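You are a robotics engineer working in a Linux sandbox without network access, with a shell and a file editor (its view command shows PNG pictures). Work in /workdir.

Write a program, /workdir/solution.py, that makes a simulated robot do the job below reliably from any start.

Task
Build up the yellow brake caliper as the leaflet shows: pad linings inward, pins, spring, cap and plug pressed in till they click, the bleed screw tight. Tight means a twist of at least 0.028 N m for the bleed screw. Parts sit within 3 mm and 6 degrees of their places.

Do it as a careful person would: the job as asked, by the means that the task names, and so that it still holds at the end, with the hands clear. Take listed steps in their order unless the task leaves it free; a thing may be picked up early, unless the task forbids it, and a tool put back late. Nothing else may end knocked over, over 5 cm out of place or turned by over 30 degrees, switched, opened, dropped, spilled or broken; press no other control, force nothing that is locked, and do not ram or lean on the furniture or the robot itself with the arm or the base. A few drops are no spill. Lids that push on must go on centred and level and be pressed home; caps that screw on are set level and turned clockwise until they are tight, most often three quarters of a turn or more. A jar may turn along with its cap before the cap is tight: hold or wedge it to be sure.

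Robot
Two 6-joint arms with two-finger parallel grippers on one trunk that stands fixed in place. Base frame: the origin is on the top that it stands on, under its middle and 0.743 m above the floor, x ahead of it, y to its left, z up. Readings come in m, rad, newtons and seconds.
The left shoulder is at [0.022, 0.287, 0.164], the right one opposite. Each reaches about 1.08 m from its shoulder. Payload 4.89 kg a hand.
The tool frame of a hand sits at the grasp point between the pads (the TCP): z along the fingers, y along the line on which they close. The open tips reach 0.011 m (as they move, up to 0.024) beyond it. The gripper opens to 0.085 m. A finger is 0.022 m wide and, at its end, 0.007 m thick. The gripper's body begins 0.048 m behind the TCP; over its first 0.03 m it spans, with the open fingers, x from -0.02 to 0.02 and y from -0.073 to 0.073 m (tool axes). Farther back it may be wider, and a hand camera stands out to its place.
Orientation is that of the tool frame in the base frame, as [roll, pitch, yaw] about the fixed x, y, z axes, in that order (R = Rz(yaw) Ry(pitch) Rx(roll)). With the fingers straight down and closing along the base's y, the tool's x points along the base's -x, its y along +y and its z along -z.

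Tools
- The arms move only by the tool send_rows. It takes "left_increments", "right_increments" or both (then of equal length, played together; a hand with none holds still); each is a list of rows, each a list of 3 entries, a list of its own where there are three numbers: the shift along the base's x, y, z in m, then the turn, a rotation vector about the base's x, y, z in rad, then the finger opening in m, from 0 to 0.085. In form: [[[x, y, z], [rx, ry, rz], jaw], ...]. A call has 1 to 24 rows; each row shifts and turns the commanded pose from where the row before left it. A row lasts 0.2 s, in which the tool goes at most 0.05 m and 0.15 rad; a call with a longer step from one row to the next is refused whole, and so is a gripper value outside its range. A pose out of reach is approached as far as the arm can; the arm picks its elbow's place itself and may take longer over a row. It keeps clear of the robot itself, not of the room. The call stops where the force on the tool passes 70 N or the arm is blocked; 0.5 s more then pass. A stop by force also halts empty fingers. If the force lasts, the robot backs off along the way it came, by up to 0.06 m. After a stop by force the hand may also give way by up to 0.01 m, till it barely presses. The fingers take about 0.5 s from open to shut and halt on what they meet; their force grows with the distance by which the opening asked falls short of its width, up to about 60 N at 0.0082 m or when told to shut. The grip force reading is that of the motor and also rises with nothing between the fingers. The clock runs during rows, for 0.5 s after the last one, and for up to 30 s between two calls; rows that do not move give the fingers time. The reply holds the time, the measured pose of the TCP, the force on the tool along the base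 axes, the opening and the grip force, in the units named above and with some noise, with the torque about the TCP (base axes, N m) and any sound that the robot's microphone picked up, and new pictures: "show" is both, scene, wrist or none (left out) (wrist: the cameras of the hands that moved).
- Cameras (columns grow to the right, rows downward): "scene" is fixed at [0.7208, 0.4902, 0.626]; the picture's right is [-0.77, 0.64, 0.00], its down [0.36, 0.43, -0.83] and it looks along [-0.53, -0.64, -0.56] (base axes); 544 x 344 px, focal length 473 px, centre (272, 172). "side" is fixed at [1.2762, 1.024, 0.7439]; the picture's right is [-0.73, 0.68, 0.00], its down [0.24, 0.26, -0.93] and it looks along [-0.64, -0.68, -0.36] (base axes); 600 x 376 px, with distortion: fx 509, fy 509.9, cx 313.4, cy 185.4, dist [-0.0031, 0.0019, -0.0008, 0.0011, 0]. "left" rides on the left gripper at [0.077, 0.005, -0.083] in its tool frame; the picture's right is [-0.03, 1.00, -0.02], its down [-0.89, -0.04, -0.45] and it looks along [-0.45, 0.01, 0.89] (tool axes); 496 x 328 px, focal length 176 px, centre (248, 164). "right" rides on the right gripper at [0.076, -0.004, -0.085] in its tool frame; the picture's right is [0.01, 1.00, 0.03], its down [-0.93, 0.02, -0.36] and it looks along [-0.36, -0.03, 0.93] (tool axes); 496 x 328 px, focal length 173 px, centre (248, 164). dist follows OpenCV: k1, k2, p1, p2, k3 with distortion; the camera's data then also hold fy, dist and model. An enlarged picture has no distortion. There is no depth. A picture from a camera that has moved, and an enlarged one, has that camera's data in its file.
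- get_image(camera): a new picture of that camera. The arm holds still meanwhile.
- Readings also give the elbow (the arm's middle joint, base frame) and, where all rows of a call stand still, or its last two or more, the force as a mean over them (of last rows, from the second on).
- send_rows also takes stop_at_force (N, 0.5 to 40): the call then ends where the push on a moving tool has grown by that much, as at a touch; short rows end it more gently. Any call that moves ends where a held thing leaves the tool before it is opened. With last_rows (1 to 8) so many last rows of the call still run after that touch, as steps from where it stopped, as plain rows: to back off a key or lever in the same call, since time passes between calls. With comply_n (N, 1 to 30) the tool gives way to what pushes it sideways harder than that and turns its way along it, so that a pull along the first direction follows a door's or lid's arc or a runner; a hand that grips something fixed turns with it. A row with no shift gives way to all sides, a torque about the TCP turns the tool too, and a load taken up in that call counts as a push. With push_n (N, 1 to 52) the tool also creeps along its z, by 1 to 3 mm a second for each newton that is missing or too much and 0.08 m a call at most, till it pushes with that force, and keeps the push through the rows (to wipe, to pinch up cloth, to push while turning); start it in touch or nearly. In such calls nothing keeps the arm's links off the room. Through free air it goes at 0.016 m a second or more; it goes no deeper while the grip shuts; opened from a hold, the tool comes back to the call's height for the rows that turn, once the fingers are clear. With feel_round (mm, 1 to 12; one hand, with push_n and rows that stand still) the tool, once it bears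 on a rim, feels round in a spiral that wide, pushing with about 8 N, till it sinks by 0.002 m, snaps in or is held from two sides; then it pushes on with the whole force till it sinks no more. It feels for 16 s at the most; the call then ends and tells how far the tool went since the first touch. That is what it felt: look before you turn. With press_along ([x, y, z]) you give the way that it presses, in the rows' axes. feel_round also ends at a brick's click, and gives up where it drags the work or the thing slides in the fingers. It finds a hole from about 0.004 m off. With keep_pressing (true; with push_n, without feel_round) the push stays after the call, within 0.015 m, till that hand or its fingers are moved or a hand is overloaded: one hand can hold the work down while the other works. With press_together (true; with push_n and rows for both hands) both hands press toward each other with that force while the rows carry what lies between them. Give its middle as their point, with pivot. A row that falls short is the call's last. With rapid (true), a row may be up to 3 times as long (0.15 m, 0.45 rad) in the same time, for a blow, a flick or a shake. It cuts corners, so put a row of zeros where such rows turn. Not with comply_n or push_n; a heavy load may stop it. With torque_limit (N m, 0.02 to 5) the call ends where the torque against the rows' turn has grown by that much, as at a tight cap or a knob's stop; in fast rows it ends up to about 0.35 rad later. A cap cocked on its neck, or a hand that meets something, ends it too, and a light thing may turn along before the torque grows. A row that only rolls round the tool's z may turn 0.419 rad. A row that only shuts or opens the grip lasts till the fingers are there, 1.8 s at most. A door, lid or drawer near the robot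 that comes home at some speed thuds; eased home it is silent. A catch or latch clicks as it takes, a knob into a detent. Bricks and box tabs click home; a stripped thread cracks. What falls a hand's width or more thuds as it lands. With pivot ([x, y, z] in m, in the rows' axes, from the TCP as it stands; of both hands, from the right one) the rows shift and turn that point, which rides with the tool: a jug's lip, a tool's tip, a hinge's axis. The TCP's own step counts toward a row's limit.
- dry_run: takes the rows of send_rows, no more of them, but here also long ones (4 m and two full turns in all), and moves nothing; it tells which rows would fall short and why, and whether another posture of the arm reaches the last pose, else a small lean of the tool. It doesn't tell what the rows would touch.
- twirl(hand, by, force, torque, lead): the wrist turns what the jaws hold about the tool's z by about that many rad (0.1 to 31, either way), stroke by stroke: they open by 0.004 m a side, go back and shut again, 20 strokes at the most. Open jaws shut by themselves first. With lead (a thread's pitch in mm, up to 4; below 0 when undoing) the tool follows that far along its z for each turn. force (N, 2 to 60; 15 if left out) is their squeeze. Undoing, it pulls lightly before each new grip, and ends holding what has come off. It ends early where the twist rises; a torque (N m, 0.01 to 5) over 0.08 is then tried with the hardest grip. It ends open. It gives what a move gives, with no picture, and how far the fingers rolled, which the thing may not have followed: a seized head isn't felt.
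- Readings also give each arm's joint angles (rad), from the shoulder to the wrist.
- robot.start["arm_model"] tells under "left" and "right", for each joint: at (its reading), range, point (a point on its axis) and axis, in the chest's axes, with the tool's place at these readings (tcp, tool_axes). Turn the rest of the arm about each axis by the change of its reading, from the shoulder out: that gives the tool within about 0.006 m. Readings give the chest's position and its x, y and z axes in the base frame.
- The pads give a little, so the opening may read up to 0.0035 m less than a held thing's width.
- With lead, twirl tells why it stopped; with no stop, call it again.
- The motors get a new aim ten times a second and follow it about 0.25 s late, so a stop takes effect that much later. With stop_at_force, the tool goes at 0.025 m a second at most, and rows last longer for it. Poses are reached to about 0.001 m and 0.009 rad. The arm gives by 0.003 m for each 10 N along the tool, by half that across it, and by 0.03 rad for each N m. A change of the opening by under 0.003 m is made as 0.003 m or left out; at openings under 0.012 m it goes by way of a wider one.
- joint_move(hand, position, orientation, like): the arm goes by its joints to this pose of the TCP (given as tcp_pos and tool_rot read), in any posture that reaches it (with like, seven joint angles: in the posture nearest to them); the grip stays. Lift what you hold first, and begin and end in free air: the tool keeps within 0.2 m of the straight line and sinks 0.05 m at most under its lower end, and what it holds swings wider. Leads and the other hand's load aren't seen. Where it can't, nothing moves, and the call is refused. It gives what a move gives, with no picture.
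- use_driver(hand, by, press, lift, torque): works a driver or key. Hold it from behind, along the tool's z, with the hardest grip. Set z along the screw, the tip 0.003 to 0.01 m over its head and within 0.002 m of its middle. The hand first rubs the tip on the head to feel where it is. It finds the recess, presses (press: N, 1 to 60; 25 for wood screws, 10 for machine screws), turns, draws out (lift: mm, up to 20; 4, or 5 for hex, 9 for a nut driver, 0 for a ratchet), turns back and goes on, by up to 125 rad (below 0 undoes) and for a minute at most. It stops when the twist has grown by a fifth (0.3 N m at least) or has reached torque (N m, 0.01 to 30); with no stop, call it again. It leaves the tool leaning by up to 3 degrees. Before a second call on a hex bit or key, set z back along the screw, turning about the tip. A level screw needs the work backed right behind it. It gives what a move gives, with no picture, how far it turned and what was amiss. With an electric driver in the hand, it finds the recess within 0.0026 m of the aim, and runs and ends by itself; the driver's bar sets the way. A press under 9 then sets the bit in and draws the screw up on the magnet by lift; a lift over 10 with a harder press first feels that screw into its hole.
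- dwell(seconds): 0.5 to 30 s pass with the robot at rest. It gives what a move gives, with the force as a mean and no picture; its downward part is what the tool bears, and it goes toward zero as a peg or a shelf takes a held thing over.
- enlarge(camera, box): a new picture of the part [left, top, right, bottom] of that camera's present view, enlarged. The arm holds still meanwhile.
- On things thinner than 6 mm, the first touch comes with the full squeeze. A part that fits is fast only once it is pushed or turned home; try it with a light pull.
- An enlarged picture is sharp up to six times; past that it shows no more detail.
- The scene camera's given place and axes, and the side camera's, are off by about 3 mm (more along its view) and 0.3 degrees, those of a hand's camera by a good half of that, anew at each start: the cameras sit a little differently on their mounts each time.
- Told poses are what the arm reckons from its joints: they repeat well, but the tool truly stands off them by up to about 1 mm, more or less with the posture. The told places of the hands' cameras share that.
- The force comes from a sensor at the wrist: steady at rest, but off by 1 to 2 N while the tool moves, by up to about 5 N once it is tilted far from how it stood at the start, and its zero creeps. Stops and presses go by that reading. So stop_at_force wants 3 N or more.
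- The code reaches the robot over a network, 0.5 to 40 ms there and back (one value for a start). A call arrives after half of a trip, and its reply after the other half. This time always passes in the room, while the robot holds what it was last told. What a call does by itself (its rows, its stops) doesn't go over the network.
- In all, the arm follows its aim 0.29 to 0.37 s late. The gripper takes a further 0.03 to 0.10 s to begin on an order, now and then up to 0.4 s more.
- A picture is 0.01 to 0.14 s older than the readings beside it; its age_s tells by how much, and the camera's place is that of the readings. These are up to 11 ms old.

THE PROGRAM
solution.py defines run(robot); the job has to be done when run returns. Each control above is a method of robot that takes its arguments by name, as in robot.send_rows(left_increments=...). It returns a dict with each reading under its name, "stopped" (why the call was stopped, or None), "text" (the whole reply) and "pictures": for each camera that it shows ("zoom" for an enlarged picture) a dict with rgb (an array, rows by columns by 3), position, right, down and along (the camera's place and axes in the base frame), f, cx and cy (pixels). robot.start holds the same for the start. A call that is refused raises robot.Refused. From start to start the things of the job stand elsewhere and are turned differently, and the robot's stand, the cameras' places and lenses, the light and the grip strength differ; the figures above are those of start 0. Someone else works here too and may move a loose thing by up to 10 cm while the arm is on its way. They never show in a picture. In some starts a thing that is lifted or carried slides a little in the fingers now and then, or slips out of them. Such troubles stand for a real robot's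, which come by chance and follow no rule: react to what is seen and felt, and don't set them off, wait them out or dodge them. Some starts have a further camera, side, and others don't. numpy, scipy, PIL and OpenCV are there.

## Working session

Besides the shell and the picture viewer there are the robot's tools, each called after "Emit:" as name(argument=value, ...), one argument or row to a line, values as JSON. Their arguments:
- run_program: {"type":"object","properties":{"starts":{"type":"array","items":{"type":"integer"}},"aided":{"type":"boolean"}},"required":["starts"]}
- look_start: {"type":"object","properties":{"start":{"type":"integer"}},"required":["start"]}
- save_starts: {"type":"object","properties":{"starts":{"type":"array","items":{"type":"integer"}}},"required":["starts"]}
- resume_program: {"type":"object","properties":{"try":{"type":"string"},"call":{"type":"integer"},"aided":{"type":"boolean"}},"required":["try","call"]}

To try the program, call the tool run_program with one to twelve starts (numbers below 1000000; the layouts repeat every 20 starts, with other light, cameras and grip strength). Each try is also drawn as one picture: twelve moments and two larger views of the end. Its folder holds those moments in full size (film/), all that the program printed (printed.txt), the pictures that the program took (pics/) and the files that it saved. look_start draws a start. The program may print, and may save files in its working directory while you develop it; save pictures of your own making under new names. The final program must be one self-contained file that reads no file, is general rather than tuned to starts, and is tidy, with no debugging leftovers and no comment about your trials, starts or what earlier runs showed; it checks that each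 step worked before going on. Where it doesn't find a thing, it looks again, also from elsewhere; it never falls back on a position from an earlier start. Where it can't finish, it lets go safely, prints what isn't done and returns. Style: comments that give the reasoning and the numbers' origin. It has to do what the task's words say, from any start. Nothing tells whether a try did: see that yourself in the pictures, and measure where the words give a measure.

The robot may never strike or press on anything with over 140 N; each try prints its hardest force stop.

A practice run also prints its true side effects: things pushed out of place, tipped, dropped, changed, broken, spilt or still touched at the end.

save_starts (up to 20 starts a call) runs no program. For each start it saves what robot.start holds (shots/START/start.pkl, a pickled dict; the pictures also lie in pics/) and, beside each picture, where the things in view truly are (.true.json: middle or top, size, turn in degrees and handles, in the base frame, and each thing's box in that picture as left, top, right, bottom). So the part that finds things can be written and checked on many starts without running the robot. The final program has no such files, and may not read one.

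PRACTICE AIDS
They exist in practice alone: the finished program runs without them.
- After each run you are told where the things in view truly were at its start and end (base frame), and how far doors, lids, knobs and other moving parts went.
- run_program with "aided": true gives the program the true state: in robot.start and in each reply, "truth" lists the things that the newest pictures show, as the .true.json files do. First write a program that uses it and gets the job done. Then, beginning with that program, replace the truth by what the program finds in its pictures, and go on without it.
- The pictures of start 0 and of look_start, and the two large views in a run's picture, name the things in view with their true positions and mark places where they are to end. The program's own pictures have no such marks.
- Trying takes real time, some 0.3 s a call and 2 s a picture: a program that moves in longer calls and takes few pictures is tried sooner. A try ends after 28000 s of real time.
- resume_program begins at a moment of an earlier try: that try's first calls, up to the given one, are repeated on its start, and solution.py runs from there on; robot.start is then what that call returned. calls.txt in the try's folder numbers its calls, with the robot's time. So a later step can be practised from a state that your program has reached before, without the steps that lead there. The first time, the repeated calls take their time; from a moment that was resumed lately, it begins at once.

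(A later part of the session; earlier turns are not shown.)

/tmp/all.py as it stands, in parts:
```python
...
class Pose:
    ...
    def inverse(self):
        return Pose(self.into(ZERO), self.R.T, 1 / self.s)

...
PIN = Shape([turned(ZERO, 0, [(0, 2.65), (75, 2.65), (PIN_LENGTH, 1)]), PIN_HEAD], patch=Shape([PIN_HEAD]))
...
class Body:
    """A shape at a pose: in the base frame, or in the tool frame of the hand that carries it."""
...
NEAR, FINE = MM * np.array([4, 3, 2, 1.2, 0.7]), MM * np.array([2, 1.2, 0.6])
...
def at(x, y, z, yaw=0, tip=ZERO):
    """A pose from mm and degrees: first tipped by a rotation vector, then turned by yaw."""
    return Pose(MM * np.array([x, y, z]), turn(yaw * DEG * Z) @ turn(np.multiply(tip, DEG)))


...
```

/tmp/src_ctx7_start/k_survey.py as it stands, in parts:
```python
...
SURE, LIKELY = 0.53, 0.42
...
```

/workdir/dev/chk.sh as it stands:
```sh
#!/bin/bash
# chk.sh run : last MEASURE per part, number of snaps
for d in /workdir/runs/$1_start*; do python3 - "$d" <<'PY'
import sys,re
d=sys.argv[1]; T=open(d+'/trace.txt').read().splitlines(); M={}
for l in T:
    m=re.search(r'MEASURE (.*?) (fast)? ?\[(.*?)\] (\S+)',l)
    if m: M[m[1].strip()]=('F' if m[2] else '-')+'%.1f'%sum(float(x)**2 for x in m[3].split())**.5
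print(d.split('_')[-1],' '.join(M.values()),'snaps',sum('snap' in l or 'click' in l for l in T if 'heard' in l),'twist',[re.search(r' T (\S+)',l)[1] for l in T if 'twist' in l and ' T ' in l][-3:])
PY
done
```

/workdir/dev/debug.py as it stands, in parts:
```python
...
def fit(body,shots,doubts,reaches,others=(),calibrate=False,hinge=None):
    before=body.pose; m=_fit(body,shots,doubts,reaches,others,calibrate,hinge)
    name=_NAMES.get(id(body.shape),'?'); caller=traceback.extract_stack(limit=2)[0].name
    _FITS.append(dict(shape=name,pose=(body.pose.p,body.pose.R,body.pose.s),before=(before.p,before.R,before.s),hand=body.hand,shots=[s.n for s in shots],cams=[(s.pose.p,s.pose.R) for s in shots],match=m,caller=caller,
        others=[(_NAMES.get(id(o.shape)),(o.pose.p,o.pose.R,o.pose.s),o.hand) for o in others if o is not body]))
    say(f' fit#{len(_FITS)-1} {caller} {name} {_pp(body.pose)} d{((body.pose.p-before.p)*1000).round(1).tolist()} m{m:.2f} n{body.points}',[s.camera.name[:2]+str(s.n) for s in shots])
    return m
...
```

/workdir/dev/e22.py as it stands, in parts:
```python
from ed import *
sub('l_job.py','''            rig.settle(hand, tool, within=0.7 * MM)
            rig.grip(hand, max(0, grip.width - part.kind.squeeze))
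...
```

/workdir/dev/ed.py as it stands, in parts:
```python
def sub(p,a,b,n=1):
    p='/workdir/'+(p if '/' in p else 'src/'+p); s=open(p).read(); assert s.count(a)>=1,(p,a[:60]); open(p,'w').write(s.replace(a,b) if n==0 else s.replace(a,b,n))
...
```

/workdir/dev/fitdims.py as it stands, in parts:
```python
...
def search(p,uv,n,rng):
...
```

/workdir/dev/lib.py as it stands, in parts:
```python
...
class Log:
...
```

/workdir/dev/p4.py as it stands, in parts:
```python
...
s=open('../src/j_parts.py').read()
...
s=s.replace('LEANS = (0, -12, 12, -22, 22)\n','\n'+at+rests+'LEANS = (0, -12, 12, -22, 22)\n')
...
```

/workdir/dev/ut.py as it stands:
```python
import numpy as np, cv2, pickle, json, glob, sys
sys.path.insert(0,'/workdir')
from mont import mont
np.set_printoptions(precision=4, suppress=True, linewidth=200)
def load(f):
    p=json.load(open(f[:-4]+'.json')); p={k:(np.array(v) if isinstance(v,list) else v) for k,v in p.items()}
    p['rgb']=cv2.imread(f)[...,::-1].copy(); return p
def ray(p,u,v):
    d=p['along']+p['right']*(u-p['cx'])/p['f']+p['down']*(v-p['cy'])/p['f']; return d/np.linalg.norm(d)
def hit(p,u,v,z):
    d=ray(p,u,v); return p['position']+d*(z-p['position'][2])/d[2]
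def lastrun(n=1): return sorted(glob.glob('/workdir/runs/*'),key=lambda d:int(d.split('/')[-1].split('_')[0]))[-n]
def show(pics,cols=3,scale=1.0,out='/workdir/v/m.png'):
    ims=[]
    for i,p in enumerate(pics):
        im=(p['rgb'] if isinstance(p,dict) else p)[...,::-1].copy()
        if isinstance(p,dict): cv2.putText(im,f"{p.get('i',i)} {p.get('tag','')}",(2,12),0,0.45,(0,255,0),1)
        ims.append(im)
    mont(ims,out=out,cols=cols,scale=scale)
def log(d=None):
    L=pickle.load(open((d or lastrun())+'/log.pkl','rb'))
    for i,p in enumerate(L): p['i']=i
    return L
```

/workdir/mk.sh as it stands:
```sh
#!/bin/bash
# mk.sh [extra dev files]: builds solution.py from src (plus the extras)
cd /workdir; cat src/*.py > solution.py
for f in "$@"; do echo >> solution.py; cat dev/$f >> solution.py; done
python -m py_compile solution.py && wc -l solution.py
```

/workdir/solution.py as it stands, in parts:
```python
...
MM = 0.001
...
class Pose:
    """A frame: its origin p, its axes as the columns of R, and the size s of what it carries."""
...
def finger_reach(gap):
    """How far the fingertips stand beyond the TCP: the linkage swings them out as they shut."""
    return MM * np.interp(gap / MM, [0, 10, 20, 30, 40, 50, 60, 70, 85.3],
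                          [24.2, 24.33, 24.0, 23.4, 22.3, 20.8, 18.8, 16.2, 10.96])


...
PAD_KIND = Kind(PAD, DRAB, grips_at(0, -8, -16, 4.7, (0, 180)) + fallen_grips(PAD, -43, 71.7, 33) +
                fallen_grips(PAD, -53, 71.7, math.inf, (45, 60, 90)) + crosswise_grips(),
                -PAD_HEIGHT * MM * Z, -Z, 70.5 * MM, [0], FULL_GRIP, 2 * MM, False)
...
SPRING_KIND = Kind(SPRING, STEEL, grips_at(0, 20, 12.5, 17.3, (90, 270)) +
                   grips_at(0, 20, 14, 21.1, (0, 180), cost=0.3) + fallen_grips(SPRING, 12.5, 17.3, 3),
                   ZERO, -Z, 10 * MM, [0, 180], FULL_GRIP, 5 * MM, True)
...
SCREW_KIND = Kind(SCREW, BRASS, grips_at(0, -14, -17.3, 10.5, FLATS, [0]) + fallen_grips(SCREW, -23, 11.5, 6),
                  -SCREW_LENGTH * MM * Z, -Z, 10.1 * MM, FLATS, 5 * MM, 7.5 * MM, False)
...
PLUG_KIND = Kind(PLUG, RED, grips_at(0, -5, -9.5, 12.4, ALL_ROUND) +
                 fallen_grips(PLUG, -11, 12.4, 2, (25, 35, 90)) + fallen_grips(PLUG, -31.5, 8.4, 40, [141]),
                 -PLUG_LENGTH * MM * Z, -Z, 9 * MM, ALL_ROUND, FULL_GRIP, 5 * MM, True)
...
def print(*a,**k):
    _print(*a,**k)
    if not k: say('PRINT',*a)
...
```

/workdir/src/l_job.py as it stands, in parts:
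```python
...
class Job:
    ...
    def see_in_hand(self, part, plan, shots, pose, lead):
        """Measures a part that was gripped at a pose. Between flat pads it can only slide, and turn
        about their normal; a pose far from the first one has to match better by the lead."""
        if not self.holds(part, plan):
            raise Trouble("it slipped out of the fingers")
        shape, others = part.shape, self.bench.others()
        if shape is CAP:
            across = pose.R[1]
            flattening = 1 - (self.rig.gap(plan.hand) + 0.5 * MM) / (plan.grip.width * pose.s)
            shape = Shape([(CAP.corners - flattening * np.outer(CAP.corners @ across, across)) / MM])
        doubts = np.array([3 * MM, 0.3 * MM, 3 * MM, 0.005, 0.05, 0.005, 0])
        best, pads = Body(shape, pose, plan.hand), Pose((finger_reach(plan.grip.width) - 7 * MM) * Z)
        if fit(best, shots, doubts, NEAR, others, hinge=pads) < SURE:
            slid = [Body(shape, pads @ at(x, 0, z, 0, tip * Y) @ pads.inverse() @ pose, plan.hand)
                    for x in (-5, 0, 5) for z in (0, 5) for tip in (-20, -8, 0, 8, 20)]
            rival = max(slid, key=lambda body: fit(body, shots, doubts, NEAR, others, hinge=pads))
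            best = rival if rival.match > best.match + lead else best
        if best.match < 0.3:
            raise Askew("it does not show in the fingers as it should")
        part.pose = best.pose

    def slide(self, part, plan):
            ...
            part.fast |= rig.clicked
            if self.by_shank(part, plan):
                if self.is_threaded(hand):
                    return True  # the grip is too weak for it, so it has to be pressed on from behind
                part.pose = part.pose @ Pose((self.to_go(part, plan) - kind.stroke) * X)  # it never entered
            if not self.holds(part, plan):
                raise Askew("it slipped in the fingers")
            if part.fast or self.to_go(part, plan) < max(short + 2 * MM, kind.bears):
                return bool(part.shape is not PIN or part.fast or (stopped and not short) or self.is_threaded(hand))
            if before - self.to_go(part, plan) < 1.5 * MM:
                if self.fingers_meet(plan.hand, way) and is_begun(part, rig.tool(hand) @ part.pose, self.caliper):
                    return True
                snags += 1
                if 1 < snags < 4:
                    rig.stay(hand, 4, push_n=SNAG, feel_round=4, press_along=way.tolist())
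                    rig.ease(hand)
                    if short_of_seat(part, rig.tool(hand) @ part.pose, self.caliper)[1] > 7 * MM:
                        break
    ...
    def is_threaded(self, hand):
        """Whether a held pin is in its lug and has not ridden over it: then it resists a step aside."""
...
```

```bash
cd /workdir/dev && python - <<'EOF'
from ed import sub
sub('l_job.py','''        if fit(best, shots, doubts, NEAR, others, hinge=pads) < SURE:
            slid = [Body(shape, pads @ at(x, 0, z, 0, tip * Y) @ pads.inverse() @ pose, plan.hand)
                    for x in (-5, 0, 5) for z in (0, 5) for tip in (-20, -8, 0, 8, 20)]
''','''        # A pin is long and thin: 3 degrees take its point a breadth aside, where one of its edges still fits.
        enough, tips = (0.7, range(-27, 28, 3)) if shape is PIN else (SURE, (-20, -8, 0, 8, 20))
        if fit(best, shots, doubts, NEAR, others, hinge=pads) < enough:
            slid = [Body(shape, pads @ at(x, 0, z, 0, tip * Y) @ pads.inverse() @ pose, plan.hand)
                    for x in (-5, 0, 5) for z in (0, 5) for tip in tips]
''')
sub('l_job.py','''                return bool(part.shape is not PIN or part.fast or (stopped and not short) or self.is_threaded(hand))
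''','''                ran_in = part.fast or (stopped and not short and not snags)
                return bool(part.shape is not PIN or ran_in or self.is_threaded(hand))
''')
EOF
cd .. && ./mk.sh && python dev/lint.py; awk 'length>120' src/*.py; ./mk.sh debug.py; awk '$1>423' runs/063_start348/trace.txt | grep "PIN" | awk '{print $(NF-2), $0}' | sort -r | head -8 | cut -c1-170; sed -n 155,244p src/k_survey.py
```

```text
2376 solution.py
undefined []
unused [] []
2442 solution.py
n95 1157.1  fit#1938 <lambda> PIN [442.2, -374.0, 5.2] [-0.1, -13.3, -42.0] s1.037 d[0.7, -1.6, 0.2] m0.36 n95 ['ri457', 'ri458']
n79  564.9  fit#833 <lambda> PIN [258.8, -145.8, -6.8] [-0.3, -11.8, 175.3] s1.037 d[-1.6, 2.5, 0.0] m0.48 n79 ['ri206', 'ri207']
n66  741.2  fit#1153 <lambda> PIN [434.2, -78.6, -0.4] [0.1, -13.4, -94.9] s1.037 d[-0.0, 0.0, -0.0] m0.04 n66 ['ri278', 'ri279']
n553  664.9  fit#1012 <lambda> PIN [532.6, -176.8, 110.3] [-1.3, 0.4, 174.8] s1.037 d[-3.8, 1.2, -4.1] m0.43 n553 ['ri245', 'ri246']
n550  649.7  fit#953 <lambda> PIN [527.9, 148.3, 33.2] [-0.2, -12.3, -133.0] s1.037 d[-1.3, 0.1, -0.4] m0.02 n550 ['ri237', 'ri238']
n543  649.7  fit#956 <lambda> PIN [528.9, 150.7, 44.0] [0.2, 4.9, -132.0] s1.037 d[-0.9, 1.8, 1.2] m0.02 n543 ['ri237', 'ri238']
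n540  649.7  fit#959 <lambda> PIN [529.4, 148.4, 51.9] [-0.0, 15.8, -133.8] s1.037 d[0.6, 0.6, -0.2] m0.03 n540 ['ri237', 'ri238']
n539  664.9  fit#1009 <lambda> PIN [533.3, -176.8, 106.3] [-0.6, -4.1, 174.8] s1.037 d[-2.1, 1.1, 1.2] m0.33 n539 ['ri245', 'ri246']
    def sites(self, part, shot):
        """Whatever has a part's colour and breadth in a picture from above, the plainest first. A
        long part that has fallen is better told by edges that belong to nothing else."""
        bench, shape = self.bench, part.shape
        scale, is_long = shot.scale(shot.at_height(shot.size / 2, bench.height)), shape.radius > 0.03
        if is_long and part.traces:
            sign, pixels = shape, strays(shot, shape.radius * scale)
        else:
            breadth = math.sqrt(np.sort(np.ptp(shape.patch.corners, axis=0))[:2].prod())
            sign, pixels = shape.patch, blobs(shot, part.kind.colour, breadth * scale)
        for pixel in pixels:
            ray = shot.at_height(pixel, bench.height + np.arange(0.25, 110, 0.5) * MM)
            free = ray[shot.shows(ray, self.large)]
            if not len(free) or not shot.shows(ray[8:9], [self.leaflet])[0] or not self.is_near(free[0]):
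                continue
            stands = spun(upright(free[0], 0, bench.size), range(0, 360, 6 if is_long else 15))
            ways = [[pose.shifted(shot.at_height(pixel, middle[2]) - middle) for stand in stands
                     for pose in [stand @ rest] for middle in [pose.out(sign.middle)]] for rest in RESTS[shape]]
            for promise, _ in sweep(shape, sum(ways, []), [shot], sign.radius, bench.others(part), part.colour)[:1]:
                yield Site(promise, free[:20], sign.radius, BENCH if len(free) == len(ray) else WOOD, ways)

    def spot(self, part, shot):
        """Looks closely at the most promising sites for a part. Returns the best match."""
        others, best, waiting = self.bench.others(part), Body(part.shape, None), []
        sites = self.sites(part, unexplained(shot, others))
        for count in (2, 4, 0) if part.traces and part.shape.radius > 0.03 else (3, 5, 20, 0, 0):
            waiting = sorted([*waiting, *itertools.islice(sites, count)], key=lambda site: site.promise)
            if not waiting or best.match > PLAIN:
                break
            site = waiting.pop()
            for close in self.rig.close_ups([shot.camera.name], site.points, 2 * part.shape.radius):
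                close = unexplained(close, others)
                for poses in site.ways:
                    body = self.best_of(part, poses, site.reach, [close])
                    if body.match > best.match:
                        body.match = plainness(body, close, [site.ground], others) * part.trust(body)
                    best = max(best, body, key=lambda body: body.match)
        return self.as_fallen(part, best.pose, shot.pose.p) if part.traces and best.match > 0.15 else best

    def as_fallen(self, part, pose, eye):
        """A part that has fallen may lie aslant on anything. Looks at it from both sides, and fits
        it freely from round the level pose that it seemed to have from the eye."""
        shape, middle, shots = part.shape, pose.out(part.shape.middle), []
        for side in (-1, 1):
            self.bench.go_over(middle + side * 0.05 * np.cross(pose.R[:, 0], Z))
            shots += self.rig.close_ups([self.bench.busy], pose.out(shape.skin), 0.025)
            self.calibrate(self.bench.busy)
        level, others = Body(shape, pose), self.bench.others(part)
        if len(shots) < 2:
            return level
        shots = [unexplained(shot, others) for shot in shots]
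        axes = upright(middle, pose.yaw)
        tilted = [Body(shape, tipped(pose, axes, tip).shifted(nearer * MM * unit(eye - middle)))
                  for tip in box((-50, -25, 0, 25, 50), (-15, 0, 15), [0]) for nearer in (-3, 5, 13)
                  if shape is not PIN or not tip[0]]
        free = max(tilted, key=lambda body: fit(body, shots, doubt(5 * MM, 5 * MM, 0.2, 0.2), [6 * MM, *NEAR], others))
        fit(level, shots, doubt(3 * MM, 0.7 * MM, 0.003, 0.1), NEAR, others)
        best = level if level.match > free.match - 0.08 else free
        best.match *= self.colour_weight(part, best, shots)
        best.match = max(plainness(best, shot, [BENCH, WOOD], others) for shot in shots) * part.trust(best)
        return best

    def in_hole(self, part, shots, likely=()):
        """The best match for a part that sits in the caliper, at a likely pose or anywhere along its
        way in: the fingers may have slid along it, and a click takes it in by itself."""
        backs = np.arange(0, part.kind.stroke, 5 * MM)
        return self.settled(part, [*likely, *(on_way(part, part.seat, self.caliper, back) for back in backs)], shots)

    def settled(self, part, poses, shots):
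        """Fits a part that sits in its hole, from several first poses; the first is the likeliest.
        The hole holds it sideways but lets it tilt: a pin that is half out droops by some 4 degrees,
        till its point is in the far pad."""
        kind, caliper = part.kind, self.caliper.pose
        mouth = Pose(caliper.out(part.seat.out(kind.nose) - (kind.stroke - 6 * MM) * kind.way), caliper.R)
        play = 2 * MM if part.shape in (PAD, SPRING) else 0.3 * MM
        spin = 0.1 if part.shape is SCREW else 0.02
        turns, bodies = {PIN: [ZERO, 4 * X], SCREW: [ZERO, -20 * Z, 20 * Z]}.get(part.shape, [ZERO]), []
        for pose, by in itertools.product(poses, turns):
            loose = 0.2 if part.shape is PIN and short_of_seat(part, pose, self.caliper)[0] < 18 * MM else 1
            doubts = np.array([*np.maximum(play, 3 * MM * np.abs(kind.way)), 0.04 * loose, 0.04 * loose, spin, 0])
            body = Body(part.shape, tipped(pose, mouth, loose * by))
            bodies.append(body)
            fit(body, shots, doubts, NEAR, self.bench.others(part), hinge=mouth)
            if part.shape in (PLUG, CAP):  # the bare boss and screw have much the same outlines
                body.match *= self.colour_weight(part, body, shots)
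        # A pose that is mostly hidden matches too easily, so the number of edge points counts as well.
        # The likeliest is ahead by what chance can make of so few points.
        return max(bodies, key=lambda body: body.match + 0.15 * math.log1p(body.points) +
                   (body in bodies[:len(turns)]) * max(0.04, 1 / math.sqrt(20 + body.points)))
```

```bash
cd /workdir/dev && cat > inhand3.py <<'EOF'
from lib import *
import sys,time
def one(d):
    out=[]
    try: L=Log(d)
    except Exception as e: return out
    for k,f in enumerate(L.F):
        if f['caller']=='see_in_hand' and f['shape'] in('PAD','SPRING','SCREW','PLUG') and f['match']<0.6:
            try: b,shots,o=L.fit(k)
            except Exception as e: continue
            pose=Pose(*f['before']); hand=b.hand; S=b.shape
            doubts = np.array([3 * MM, 0.3 * MM, 3 * MM, 0.005, 0.05, 0.005, 0])
            pads=Pose((finger_reach(0.009) - 7 * MM) * Z)
            first=Body(S,pose,hand); fit(first,shots,doubts,NEAR,o,hinge=pads)
            def best(xs,zs,tips):
                slid=[Body(S, pads @ at(x, 0, z, 0, tip * Y) @ pads.inverse() @ pose, hand) for x in xs for z in zs for tip in tips]
                return max(slid, key=lambda body: fit(body, shots, doubts, NEAR, o, hinge=pads))
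            old=best((-5,0,5),(0,5),(-20,-8,0,8,20)); t=time.process_time()
            new=best((-5,0,5),(0,5),(-26,-14,-4,4,14,26)); t=time.process_time()-t
            n={'PAD':PAD_KIND,'SPRING':SPRING_KIND,'SCREW':SCREW_KIND,'PLUG':PLUG_KIND}[f['shape']].nose
            nose=lambda q:((q.pose.out(n)-first.pose.out(n))*1000).round(1)[[0,2]]
            print('%s #%d %s %s first %.2f old %.2f %s new %.2f %s %.1fs'%(d[-12:],k,f['shape'],[s.camera.name[:2] for s in shots],first.match,old.match,nose(old),new.match,nose(new),t),flush=True)
for d in sorted(glob.glob('/workdir/runs/05[3-9]_*')+glob.glob('/workdir/runs/06*_*'))[::-1]: one(d)
EOF
(OMP_NUM_THREADS=1 nice timeout 1200 python inhand3.py > /tmp/inhand3.txt 2>&1 &) ; tail -3 ../solution.py | cut -c1-80
```

```text
        say(traceback.format_exc()); print(traceback.format_exc()[-600:])
    pickle.dump((_SHOTS,_FITS),open('log.pkl','wb'))
    import resource; print('real %.0f s, cpu %.0f, %d pictures, %d MB'%(time.tim
```

Emit:
run_program(
  starts=[348,363,366,373,379,356,358,359,360,362,364,365],
)

```text
start 348: the program ran to its end; ended at 820 s after 653 calls; force stops 0; side effects: none; picture: runs/064_start348/film.png
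truly, at the start (base frame, m): caliper pad middle [0.505, -0.363, 0.05], turned 139.0 degrees; caliper pad middle [0.46, -0.415, 0.05], turned 139.0 degrees; pad pin middle [0.516, 0.032, 0.032], turned 74.0 degrees; pad pin middle [0.529, 0.08, 0.032], turned 74.0 degrees; pad spring middle [0.301, -0.373, 0.013], turned 84.0 degrees; bleed screw middle [0.494, 0.141, 0.024], turned 89.0 degrees; dust cap middle [0.578, 0.101, 0.026], turned -30.0 degrees; inlet plug middle [0.507, 0.189, 0.021], turned 172.0 degrees; small parts block middle [0.53, 0.105, 0.016], turned 74.0 degrees; pad rack middle [0.483, -0.389, 0.014], turned 139.0 degrees; leaflet middle [0.279, -0.018, 0.141], turned 84.0 degrees
truly, at the end (base frame, m): caliper pad middle [0.512, -0.155, 0.07], turned -95.0 degrees; caliper pad middle [0.472, -0.153, 0.07], turned 85.0 degrees; pad pin middle [0.496, -0.178, 0.098], turned -96.0 degrees; pad pin middle [0.5, -0.131, 0.098], turned 85.0 degrees; pad spring middle [0.492, -0.154, 0.108], turned 85.0 degrees; bleed screw middle [0.451, -0.095, 0.109], turned 165.0 degrees; dust cap middle [0.451, -0.095, 0.122], turned -48.0 degrees; inlet plug middle [0.442, -0.206, 0.106], turned 140.0 degrees
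back pad: stopped in row 5 (right hand): the held thing left the tool; the commanded pose is now the measured one
first pin: stopped in row 5 (right hand): the held thing left the tool; the commanded pose is now the measured one
first pin: the fingers missed it
real 1171 s, cpu 206, 203 pictures, 238 MB

start 363: the program ran to its end; ended at 704 s after 518 calls; force stops 0; side effects: none; picture: runs/064_start363/film.png
truly, at the start (base frame, m): caliper pad middle [0.066, 0.225, 0.047], turned -52.0 degrees; caliper pad middle [0.12, 0.266, 0.047], turned -52.0 degrees; pad pin middle [0.129, -0.152, 0.029], turned -78.0 degrees; pad pin middle [0.139, -0.2, 0.029], turned -78.0 degrees; pad spring middle [0.265, 0.158, 0.01], turned -86.0 degrees; bleed screw middle [0.198, -0.237, 0.021], turned -24.0 degrees; dust cap middle [0.107, -0.25, 0.024], turned -46.0 degrees; inlet plug middle [0.208, -0.285, 0.018], turned -5.0 degrees; leaflet middle [0.494, 0.128, 0.13], turned -103.0 degrees
truly, at the end (base frame, m): caliper pad middle [0.152, 0.053, 0.066], turned -85.0 degrees; caliper pad middle [0.114, 0.049, 0.066], turned 95.0 degrees; pad pin middle [0.125, 0.073, 0.094], turned -85.0 degrees; pad pin middle [0.128, 0.027, 0.094], turned -85.0 degrees; pad spring middle [0.132, 0.051, 0.104], turned -85.0 degrees; bleed screw middle [0.182, 0.0, 0.105], turned -68.0 degrees; dust cap middle [0.182, 0.0, 0.118], turned -43.0 degrees; inlet plug middle [0.172, 0.109, 0.102], turned 19.0 degrees
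spring: it is no longer where it was seen
real 972 s, cpu 130, 125 pictures, 231 MB

start 366: the program ran to its end; ended at 596 s after 467 calls; force stops 0; side effects: none; picture: runs/064_start366/film.png
truly, at the start (base frame, m): caliper pad middle [0.054, 0.135, 0.044], turned 90.0 degrees; caliper pad middle [0.123, 0.135, 0.044], turned 90.0 degrees; pad pin middle [0.221, -0.234, 0.025], turned -83.0 degrees; pad pin middle [0.227, -0.283, 0.025], turned -83.0 degrees; pad spring middle [0.194, 0.23, 0.006], turned -93.0 degrees; bleed screw middle [0.283, -0.326, 0.017], turned -40.0 degrees; dust cap middle [0.198, -0.328, 0.02], turned -157.0 degrees; inlet plug middle [0.29, -0.376, 0.015], turned -92.0 degrees; leaflet middle [0.44, -0.158, 0.129], turned -90.0 degrees; brake cleaner can middle [0.564, 0.404, 0.108], turned -78.0 degrees
truly, at the end (base frame, m): caliper pad middle [0.114, -0.052, 0.064], turned 89.0 degrees; caliper pad middle [0.154, -0.053, 0.064], turned -91.0 degrees; pad pin middle [0.129, -0.028, 0.092], turned -91.0 degrees; pad pin middle [0.127, -0.076, 0.092], turned -91.0 degrees; pad spring middle [0.134, -0.052, 0.102], turned -91.0 degrees; bleed screw middle [0.179, -0.108, 0.103], turned -14.0 degrees; dust cap middle [0.179, -0.108, 0.116], turned -140.0 degrees; inlet plug middle [0.181, 0.003, 0.1], turned -99.0 degrees
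real 829 s, cpu 97, 108 pictures, 227 MB

start 373: the program ran to its end; ended at 584 s after 471 calls; force stops 0; side effects: none; picture: runs/064_start373/film.png
truly, at the start (base frame, m): caliper pad middle [0.17, 0.236, 0.042], turned 77.0 degrees; caliper pad middle [0.235, 0.222, 0.042], turned 77.0 degrees; pad pin middle [0.127, -0.155, 0.024], turned -126.0 degrees; pad pin middle [0.1, -0.194, 0.024], turned -126.0 degrees; pad spring middle [0.337, 0.197, 0.006], turned -103.0 degrees; bleed screw middle [0.111, -0.261, 0.016], turned -93.0 degrees; dust cap middle [0.041, -0.194, 0.019], turned 105.0 degrees; inlet plug middle [0.083, -0.3, 0.014], turned 51.0 degrees; leaflet middle [0.404, -0.134, 0.117], turned -74.0 degrees; brake cleaner can middle [0.629, 0.516, 0.093], turned -87.0 degrees
truly, at the end (base frame, m): caliper pad middle [0.158, 0.053, 0.061], turned -94.0 degrees; caliper pad middle [0.121, 0.056, 0.061], turned 85.0 degrees; pad pin middle [0.135, 0.078, 0.088], turned -95.0 degrees; pad pin middle [0.132, 0.032, 0.088], turned -95.0 degrees; pad spring middle [0.14, 0.055, 0.098], turned -95.0 degrees; bleed screw middle [0.179, -0.002, 0.099], turned -60.0 degrees; dust cap middle [0.179, -0.002, 0.111], turned 130.0 degrees; inlet plug middle [0.188, 0.104, 0.096], turned 81.0 degrees
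real 874 s, cpu 111, 124 pictures, 229 MB

start 379: the program ran to its end; ended at 695 s after 507 calls; force stops 0; side effects: none; picture: runs/064_start379/film.png
truly, at the start (base frame, m): caliper pad middle [0.123, 0.279, 0.046], turned 81.0 degrees; caliper pad middle [0.189, 0.269, 0.046], turned 81.0 degrees; pad pin middle [0.115, -0.146, 0.028], turned -126.0 degrees; pad pin middle [0.088, -0.185, 0.028], turned -126.0 degrees; pad spring middle [0.263, 0.106, 0.01], turned -94.0 degrees; bleed screw middle [0.099, -0.251, 0.021], turned -116.0 degrees; inlet plug middle [0.072, -0.29, 0.018], turned 130.0 degrees; brake cleaner can middle [0.643, 0.477, 0.111], turned -88.0 degrees; leaflet middle [0.423, -0.178, 0.131], turned -110.0 degrees
truly, at the end (base frame, m): caliper pad middle [0.122, 0.032, 0.065], turned 84.0 degrees; caliper pad middle [0.159, 0.028, 0.065], turned -96.0 degrees; pad pin middle [0.137, 0.053, 0.092], turned -96.0 degrees; pad pin middle [0.132, 0.008, 0.092], turned -97.0 degrees; pad spring middle [0.14, 0.03, 0.101], turned -96.0 degrees; bleed screw middle [0.178, -0.027, 0.102], turned 88.0 degrees; dust cap middle [0.178, -0.027, 0.114], turned 99.0 degrees; inlet plug middle [0.189, 0.078, 0.1], turned 159.0 degrees
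real 996 s, cpu 116, 113 pictures, 230 MB

start 356: the program ran to its end; ended at 555 s after 421 calls; force stops 0; side effects: none; picture: runs/064_start356/film.png
truly, at the start (base frame, m): caliper pad middle [0.461, -0.414, 0.044], turned 76.0 degrees; caliper pad middle [0.394, -0.397, 0.044], turned 76.0 degrees; pad pin middle [0.508, 0.031, 0.026], turned 62.0 degrees; pad pin middle [0.531, 0.074, 0.026], turned 62.0 degrees; pad spring middle [0.293, -0.36, 0.007], turned 102.0 degrees; bleed screw middle [0.51, 0.142, 0.018], turned -51.0 degrees; dust cap middle [0.555, 0.09, 0.021], turned 157.0 degrees; inlet plug middle [0.534, 0.185, 0.015], turned 0.0 degrees; small parts block middle [0.537, 0.099, 0.01], turned 62.0 degrees; pad rack middle [0.428, -0.406, 0.008], turned 76.0 degrees; leaflet middle [0.217, -0.005, 0.129], turned 75.0 degrees
truly, at the end (base frame, m): caliper pad middle [0.47, -0.151, 0.064], turned 83.0 degrees; caliper pad middle [0.509, -0.156, 0.064], turned -97.0 degrees; pad pin middle [0.492, -0.177, 0.092], turned 83.0 degrees; pad pin middle [0.498, -0.13, 0.092], turned 83.0 degrees; pad spring middle [0.489, -0.153, 0.102], turned 83.0 degrees; bleed screw middle [0.451, -0.093, 0.103], turned -89.0 degrees; dust cap middle [0.451, -0.093, 0.116], turned 134.0 degrees; inlet plug middle [0.437, -0.202, 0.1], turned -39.0 degrees
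real 748 s, cpu 74, 100 pictures, 225 MB

start 358: the program ran to its end; ended at 517 s after 414 calls; force stops 0; side effects: none; picture: runs/064_start358/film.png
truly, at the start (base frame, m): caliper pad middle [0.525, -0.375, 0.04], turned -81.0 degrees; caliper pad middle [0.46, -0.386, 0.04], turned -81.0 degrees; pad pin middle [0.546, 0.103, 0.023], turned 75.0 degrees; pad pin middle [0.558, 0.148, 0.023], turned 75.0 degrees; pad spring middle [0.332, -0.355, 0.005], turned 94.0 degrees; bleed screw middle [0.524, 0.206, 0.015], turned -67.0 degrees; dust cap middle [0.595, 0.198, 0.018], turned -100.0 degrees; inlet plug middle [0.536, 0.251, 0.013], turned -65.0 degrees; small parts block middle [0.559, 0.172, 0.008], turned 75.0 degrees; leaflet middle [0.299, -0.012, 0.12], turned 80.0 degrees; pad rack middle [0.493, -0.38, 0.006], turned 99.0 degrees
truly, at the end (base frame, m): caliper pad middle [0.481, -0.147, 0.059], turned 86.0 degrees; caliper pad middle [0.516, -0.148, 0.059], turned -94.0 degrees; pad pin middle [0.503, -0.17, 0.086], turned 86.0 degrees; pad pin middle [0.506, -0.125, 0.086], turned 86.0 degrees; pad spring middle [0.498, -0.148, 0.095], turned 87.0 degrees; bleed screw middle [0.459, -0.092, 0.096], turned 33.0 degrees; dust cap middle [0.459, -0.092, 0.108], turned -117.0 degrees; inlet plug middle [0.452, -0.197, 0.094], turned -113.0 degrees
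real 738 s, cpu 81, 102 pictures, 225 MB

start 359: the program ran to its end; ended at 660 s after 502 calls; force stops 0; side effects: none; picture: runs/064_start359/film.png
truly, at the start (base frame, m): caliper pad middle [0.123, 0.279, 0.046], turned 81.0 degrees; caliper pad middle [0.189, 0.269, 0.046], turned 81.0 degrees; pad pin middle [0.115, -0.146, 0.028], turned -126.0 degrees; pad pin middle [0.088, -0.185, 0.028], turned -126.0 degrees; pad spring middle [0.263, 0.106, 0.01], turned -94.0 degrees; bleed screw middle [0.099, -0.251, 0.021], turned -116.0 degrees; dust cap middle [0.031, -0.193, 0.023], turned 76.0 degrees; inlet plug middle [0.072, -0.29, 0.018], turned 130.0 degrees; leaflet middle [0.423, -0.178, 0.131], turned -110.0 degrees; brake cleaner can middle [0.643, 0.477, 0.111], turned -88.0 degrees
truly, at the end (base frame, m): caliper pad middle [0.122, 0.032, 0.065], turned 83.0 degrees; caliper pad middle [0.159, 0.028, 0.065], turned -96.0 degrees; pad pin middle [0.137, 0.053, 0.092], turned -96.0 degrees; pad pin middle [0.132, 0.008, 0.092], turned -96.0 degrees; pad spring middle [0.14, 0.03, 0.101], turned -96.0 degrees; bleed screw middle [0.178, -0.027, 0.102], turned 89.0 degrees; dust cap middle [0.178, -0.027, 0.114], turned 101.0 degrees; inlet plug middle [0.189, 0.078, 0.1], turned 159.0 degrees
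real 953 s, cpu 115, 111 pictures, 229 MB

start 360: the program ran to its end; ended at 588 s after 433 calls; force stops 0; side effects: none; picture: runs/064_start360/film.png
truly, at the start (base frame, m): caliper pad middle [0.265, -0.225, 0.045], turned -86.0 degrees; caliper pad middle [0.201, -0.229, 0.045], turned -86.0 degrees; pad pin middle [0.221, 0.107, 0.028], turned 101.0 degrees; pad pin middle [0.213, 0.152, 0.028], turned 101.0 degrees; pad spring middle [0.107, -0.208, 0.01], turned 99.0 degrees; bleed screw middle [0.157, 0.188, 0.02], turned -94.0 degrees; dust cap middle [0.242, 0.215, 0.023], turned 117.0 degrees; inlet plug middle [0.149, 0.234, 0.018], turned -12.0 degrees
truly, at the end (base frame, m): caliper pad middle [0.146, -0.049, 0.063], turned 93.0 degrees; caliper pad middle [0.182, -0.048, 0.063], turned -87.0 degrees; pad pin middle [0.171, -0.071, 0.09], turned 92.0 degrees; pad pin middle [0.169, -0.026, 0.09], turned 92.0 degrees; pad spring middle [0.164, -0.049, 0.099], turned 92.0 degrees; bleed screw middle [0.12, 0.002, 0.1], turned -97.0 degrees; dust cap middle [0.12, 0.002, 0.112], turned 106.0 degrees; inlet plug middle [0.124, -0.102, 0.097], turned -21.0 degrees
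real 832 s, cpu 101, 103 pictures, 228 MB

start 362: the program ran to its end; ended at 546 s after 424 calls; force stops 0; side effects: none; picture: runs/064_start362/film.png
truly, at the start (base frame, m): caliper pad middle [0.452, -0.355, 0.044], turned 127.0 degrees; caliper pad middle [0.399, -0.395, 0.044], turned 127.0 degrees; pad pin middle [0.564, 0.041, 0.026], turned 125.0 degrees; pad pin middle [0.537, 0.08, 0.026], turned 125.0 degrees; pad spring middle [0.376, -0.259, 0.008], turned 113.0 degrees; bleed screw middle [0.47, 0.092, 0.019], turned 55.0 degrees; dust cap middle [0.506, 0.131, 0.021], turned 46.0 degrees; inlet plug middle [0.443, 0.131, 0.016], turned 153.0 degrees; leaflet middle [0.175, -0.053, 0.12], turned 88.0 degrees; small parts block middle [0.519, 0.097, 0.011], turned 125.0 degrees; pad rack middle [0.426, -0.375, 0.009], turned 127.0 degrees
truly, at the end (base frame, m): caliper pad middle [0.45, -0.153, 0.063], turned 91.0 degrees; caliper pad middle [0.487, -0.152, 0.063], turned -89.0 degrees; pad pin middle [0.474, -0.129, 0.09], turned 91.0 degrees; pad pin middle [0.474, -0.175, 0.09], turned 91.0 degrees; pad spring middle [0.468, -0.152, 0.1], turned 91.0 degrees; bleed screw middle [0.423, -0.1, 0.101], turned 164.0 degrees; dust cap middle [0.423, -0.1, 0.113], turned 30.0 degrees; inlet plug middle [0.425, -0.207, 0.098], turned 119.0 degrees
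real 765 s, cpu 80, 97 pictures, 221 MB

start 364: the program ran to its end; ended at 595 s after 432 calls; force stops 0; side effects: none; picture: runs/064_start364/film.png
truly, at the start (base frame, m): caliper pad middle [0.182, -0.267, 0.045], turned -98.0 degrees; caliper pad middle [0.116, -0.258, 0.045], turned -98.0 degrees; pad pin middle [0.095, 0.166, 0.028], turned 97.0 degrees; pad pin middle [0.089, 0.213, 0.028], turned 97.0 degrees; pad spring middle [0.03, -0.254, 0.009], turned 91.0 degrees; bleed screw middle [0.035, 0.254, 0.02], turned -29.0 degrees; dust cap middle [0.128, 0.26, 0.022], turned 99.0 degrees; inlet plug middle [0.029, 0.301, 0.017], turned -125.0 degrees; pad rack middle [0.149, -0.263, 0.01], turned 82.0 degrees
truly, at the end (base frame, m): caliper pad middle [0.117, -0.043, 0.064], turned 93.0 degrees; caliper pad middle [0.154, -0.041, 0.064], turned -87.0 degrees; pad pin middle [0.143, -0.064, 0.091], turned 93.0 degrees; pad pin middle [0.14, -0.019, 0.091], turned 93.0 degrees; pad spring middle [0.135, -0.042, 0.101], turned 93.0 degrees; bleed screw middle [0.089, 0.009, 0.102], turned -148.0 degrees; dust cap middle [0.089, 0.009, 0.114], turned 84.0 degrees; inlet plug middle [0.095, -0.097, 0.099], turned -159.0 degrees
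real 870 s, cpu 104, 102 pictures, 228 MB

start 365: the program ran to its end; ended at 536 s after 420 calls; force stops 0; side effects: none; picture: runs/064_start365/film.png
truly, at the start (base frame, m): caliper pad middle [0.513, -0.416, 0.045], turned 80.0 degrees; caliper pad middle [0.446, -0.405, 0.045], turned 80.0 degrees; pad pin middle [0.531, 0.084, 0.027], turned 91.0 degrees; pad pin middle [0.529, 0.132, 0.027], turned 91.0 degrees; pad spring middle [0.346, -0.381, 0.009], turned 85.0 degrees; bleed screw middle [0.478, 0.18, 0.019], turned 103.0 degrees; dust cap middle [0.562, 0.166, 0.022], turned -71.0 degrees; inlet plug middle [0.477, 0.228, 0.017], turned -113.0 degrees; small parts block middle [0.523, 0.156, 0.012], turned 91.0 degrees; leaflet middle [0.284, 0.026, 0.12], turned 77.0 degrees; pad rack middle [0.479, -0.41, 0.01], turned 80.0 degrees
truly, at the end (base frame, m): caliper pad middle [0.507, -0.131, 0.065], turned -94.0 degrees; caliper pad middle [0.469, -0.128, 0.065], turned 87.0 degrees; pad pin middle [0.493, -0.153, 0.093], turned 86.0 degrees; pad pin middle [0.496, -0.106, 0.093], turned 86.0 degrees; pad spring middle [0.488, -0.129, 0.102], turned 86.0 degrees; bleed screw middle [0.447, -0.072, 0.104], turned -173.0 degrees; dust cap middle [0.447, -0.072, 0.116], turned -90.0 degrees; inlet plug middle [0.44, -0.181, 0.101], turned -147.0 degrees
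real 755 s, cpu 83, 104 pictures, 225 MB
```

```bash
cd /workdir; dev/chk.sh 064; wc -l /tmp/inhand3.txt; python - <<'EOF'
import re
for l in open('/tmp/inhand3.txt'):
    m=re.search(r'first (\S+) old (\S+) \[(.*?)\] new (\S+) \[(.*?)\]',l)
    if m and max(float(m[4]),float(m[2]))-float(m[1])>0.07: print(l.strip())
EOF
```

```text
start348 -1.0 -0.5 F0.4 F0.4 F0.1 F0.0 F0.2 F0.5 snaps 5 twist ['0.22', '0.22', '0.22']
start356 -0.8 -0.7 F0.3 F0.4 F0.1 F0.1 F0.1 F0.6 snaps 5 twist ['0.16', '0.14', '0.15']
start358 -0.5 -0.7 F0.1 F0.5 F0.1 F0.1 F0.2 F0.6 snaps 5 twist ['0.14', '0.14', '0.13']
start359 -1.0 -1.0 F0.1 F0.2 F0.1 F0.1 F0.2 F0.7 snaps 5 twist ['0.16', '0.16', '0.16']
start360 -0.4 -0.6 F0.5 F0.5 F0.1 F0.1 F0.0 F0.5 snaps 5 twist ['0.16', '0.16', '0.15']
start362 -0.3 -0.5 F0.4 F0.2 F0.1 F0.0 F0.2 F0.5 snaps 5 twist ['0.09', '0.09', '0.08']
start363 -1.6 -0.7 F0.4 F0.1 F0.2 F0.2 F0.2 F0.5 snaps 5 twist ['0.13', '0.12', '0.12']
start364 -0.6 -0.5 F0.4 F0.4 F0.1 F0.1 F0.1 F0.1 snaps 5 twist ['0.13', '0.13', '0.13']
start365 -0.3 -0.3 F0.8 F0.6 F0.1 F0.1 F0.2 F0.8 snaps 5 twist ['0.2', '0.2', '0.2']
start366 -1.4 -0.4 F0.1 F0.3 F0.2 F0.2 F0.2 F0.4 snaps 5 twist ['0.14', '0.14', '0.14']
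start373 -0.6 -0.9 F0.1 F0.5 F0.2 F0.3 F0.2 F0.8 snaps 5 twist ['0.11', '0.11', '0.11']
start379 -0.2 -0.3 F0.4 F0.4 F0.1 F0.4 F0.2 F0.7 snaps 5 twist ['0.13', '0.11', '0.13']
75 /tmp/inhand3.txt
062_start350 #382 SPRING ['le', 'sc', 'si'] first 0.56 old 0.83 [1.3 0.8] new 0.84 [1.3 0.8] 5.6s
056_start330 #231 SPRING ['le', 'sc', 'si'] first 0.19 old 0.66 [5.5 0.7] new 0.75 [5.4 0.3] 6.2s
053_start230 #308 SPRING ['le', 'sc', 'si'] first 0.14 old 0.73 [6.2 1.4] new 0.73 [6.2 1.4] 5.5s
```

```bash
cd /workdir && rm -rf src_bak12 && cp -r src src_bak12 && ./mk.sh && python dev/lint.py; awk 'length>120' solution.py; grep -n -i -E "truth|pickle|open\(|debug|trial|\bstart [0-9]|layout|earlier run|TODO|imwrite|time\.sleep|print\(" solution.py; sed -n 1,22p solution.py; grep -n "#" solution.py | sed -n 1,400p | grep -v -- "-----" | cut -c1-170 | head -90
```

```text
2376 solution.py
undefined []
unused [] []
2011:                print(f"{part.name}: {trouble}")
2375:        print(f"Stopped: {trouble}. Not fitted:", ", ".join(part.name for part in job.parts[len(job.done):]))
"""Builds up the yellow brake caliper: pads, pins, spring, bleed screw, inlet plug, dust cap."""
import collections
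import contextlib
import copy
import functools
import itertools
import math

import cv2
import numpy as np
from scipy.spatial import ConvexHull, cKDTree
from scipy.spatial.distance import cdist
from scipy.spatial.transform import Rotation

MM = 0.001
DEG = math.pi / 180
X, Y, Z = np.eye(3)
ZERO = np.zeros(3)
HANDS = ("left", "right")
OTHER = {"left": "right", "right": "left"}


43:# A picture that shows too little of a thing can also leave the arithmetic with nothing to work on.
48:# Poses
115:# Shapes: things as sets of convex solids, from which their visible edges follow
169:        # Faces that meet at under 25 degrees belong to a round surface: only its outline shows.
227:# All measures below are in mm at size 1 and were taken from calibrated close-up pictures. The
228:# caliper, its parts and their holders share one size factor, which is measured at run time.
230:# Caliper: origin on the bench under its middle, x along the disc, y the way that the pins go in.
270:# Pad: origin at the top of the back plate, in the middle; the lining faces -y.
283:# Rack and block: origin on the bench under the middle. The places on them are those of the parts'
284:# own origins.
301:# Spring: origin under its middle, level with its feet; x along it. Only the upper face shines,
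302:# so the sheet is drawn thinner than it is.
322:# Pin: origin where the shank leaves the head, x towards the point.
327:# Screw, plug and cap: origin in the middle of the top, z up.
336:# The cap is dead black, so its top is drawn rounded: then only its outline counts.
343:# The robot's mast, in the base frame: its leaning pole, its neck, and the bracket that juts from it.
348:CORNER_X, CORNER_RADIUS = 6.05, 4.95  # the fingertips' rounded corners
386:# The arms as strings of balls. Lengths are from the robot's arm model, girths from pictures with
387:# some 15 mm added; the left arm is the mirror image of the right one.
391:FOOT_HALF = 0.1  # of the square plate under it
394:# Swing, lift, elbow and roll, each a little short of its stop.
409:# The mast between the arms, as the robot's own guard has it: foot, leaning pole and head.
487:# Measuring: a shape's edges are drawn onto those in the pictures, by least squares
504:        # The stated errors: 3 mm (more along the view) and 0.3 degrees, a good half of that on a hand.
525:        # The told centre counts from the picture's corner, an index from its first pixel's middle.
534:        self.heed = np.ones((1, 1), np.float32)  # per pixel, how much an edge there counts
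592:        self.match = 0.0  # the share of its visible edges that the last fit found in the pictures
593:        self.points = 0   # how many edge points that was judged on
628:    # An edge that crosses ours, or mere texture, changes along ours as well.
658:# How far a fit searches in each of its rounds, for a body known to 4 mm or to 1.5 mm.
695:            # Neighbouring points err alike, so each counts for a ninth; far misses for less.
706:# The share of its edges that is found for a thing that is there is 0.5 to 0.9, by chance under 0.4.
708:PLAIN = 0.62  # the same for the best of the many poses that are tried for a loose part
725:# Searching: colour tells roughly where a thing may be, its edges tell whether it is there
728:# Ranges of log(blue / red), log(green / red) and log(brightness). They hold for a camera that shows
729:# the caliper's grey plate in these proportions, with a margin for the shifts of the things' colours.
781:            # A steep view counts for more: less stands in its way.
999:# The robot's controls
1003:ROW_SHIFT, ROW_TURN = 0.04, 0.14  # a little under what one row may take
1004:GIVE = 0.3 * MM                   # how far the arm gives along the tool for each newton
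1143:# Getting about: room for the arms, and ways through it
1146:ROOM_WANTED = 0.02       # round the arms, and round the fingers while they travel
1147:ROOM_AT_WORK = 1.5 * MM  # round the fingers at a part or a seat
1191:        # Clear within 0.1 m of the ends; an arm that stands too near to something may take longer.
1193:        # A bow may lead out over the bench's edge, so it counts for more with something in the hand.
1239:        self.height, self.size = 0.0, 1.0  # of the bench top, and of the job's things
1240:        self.busy = HANDS[1]               # the hand that was last at work
1345:            # Close to its shoulder an arm stands in its own view.
1366:# The parts: how each is held, and how it goes in
1369:# tips: the fingertips' pose in the part's frame. width: the opening read when it is held there.
1370:# cost: how much room the grip is worth less than the best one. short: how far from its seat the
1371:# part is when the fingers are in the way and have to take it anew.
1374:# nose: the point that enters first. way: where it goes, in the caliper's frame. stroke: from the
1375:# nose entering to the seat. spins: the turns about z that leave the part as it is. squeeze: how far
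1376:# the jaws are told to shut beyond its width. bears: how far before its seat it may come to a stop
1377:# by right, to be pressed or screwed on from there. clicks: whether it has a catch.
1391:# The ways that a part can lie on a level top.
1422:        ahead = 11.5 + abs(lean) / 7  # from the fingers' middle to where they meet the washer
1451:STROKE = 120 * DEG  # the wrist turns the screw by two flats at a time
1453:# By the back plate's top, in the middle, where the fingers pass between the caliper's lugs. One that
1454:# has fallen across the rack is taken between the rails, to be laid elsewhere.
1459:# By the walls of its hat, or else by its edges, so that the fingers stay clear of the pads.
1463:# By two flats of its hexagon, and upright, as the wrist has to turn it.
1466:# By its knob. Upside down, it is taken by its stem and laid on its side first; so is the cap.
1470:# The cap is hollow rubber: a full grip flattens it to 7 mm.
1475:# Where the parts are laid out: the holder, the places in it, and how far from them they may sit.
1486:# seat: the part's place in the caliper's frame, turned the way that suits the hand. rest: instead of
1487:# that, the pose in which it is to be laid down. tools: the tool's poses that need room.
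1497:        self.fast = False   # whether it has clicked, or been screwed tight
1498:        self.traces = []    # the places where it was last known to be, the latest first
1499:        self.failures = []  # the plans that came to nothing
1500:        self.barred = []    # those of them that were out of reach, as it lies now
1531:# A part sets out with its nose so far before the hole. Before that it is measured so far higher up,
1532:# where it is clear of the caliper even if it has slid in the fingers.
1536:# Turns in the caliper's frame that swing a pin's head up or aside, the smallest first.
1618:        cost += 3 * max(0, max(bends) - 2.6)  # a sharply bent elbow brings the forearm up against the robot
1631:# Finding the things
1634:WORK_RADIUS = 0.6  # the job's things stand round the caliper; what is further off is another's
1636:# A place where a loose part may lie. promise: how well its outline fits there. points: the foot of
1637:# the camera's ray to it. reach: how far from there it may be. ground: the colour of what it would
1638:# lie on. ways: for each way that it can lie, its poses all round.
1681:        # The caliper tells the bench's height and the size; only the leaflet has a size of its own.
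1707:            self.sort_out(thing, shots)  # the pads stand tall enough to be in an arm's way
1716:        # A sideways step gives the depth, a half turn the camera's own offset.
1731:        # The arm's told pose is off by up to 1 mm, and by another amount in each of the postures.
1753:                # One that has fallen beside its place lies lower than it seems to.
1867:            if part.shape in (PLUG, CAP):  # the bare boss and screw have much the same outlines
1869:        # A pose that is mostly hidden matches too easily, so the number of edge points counts as well.
1870:        # The likeliest is ahead by what chance can make of so few points.
1919:            # Two fair matches at one place count for as much as a plain one.
```

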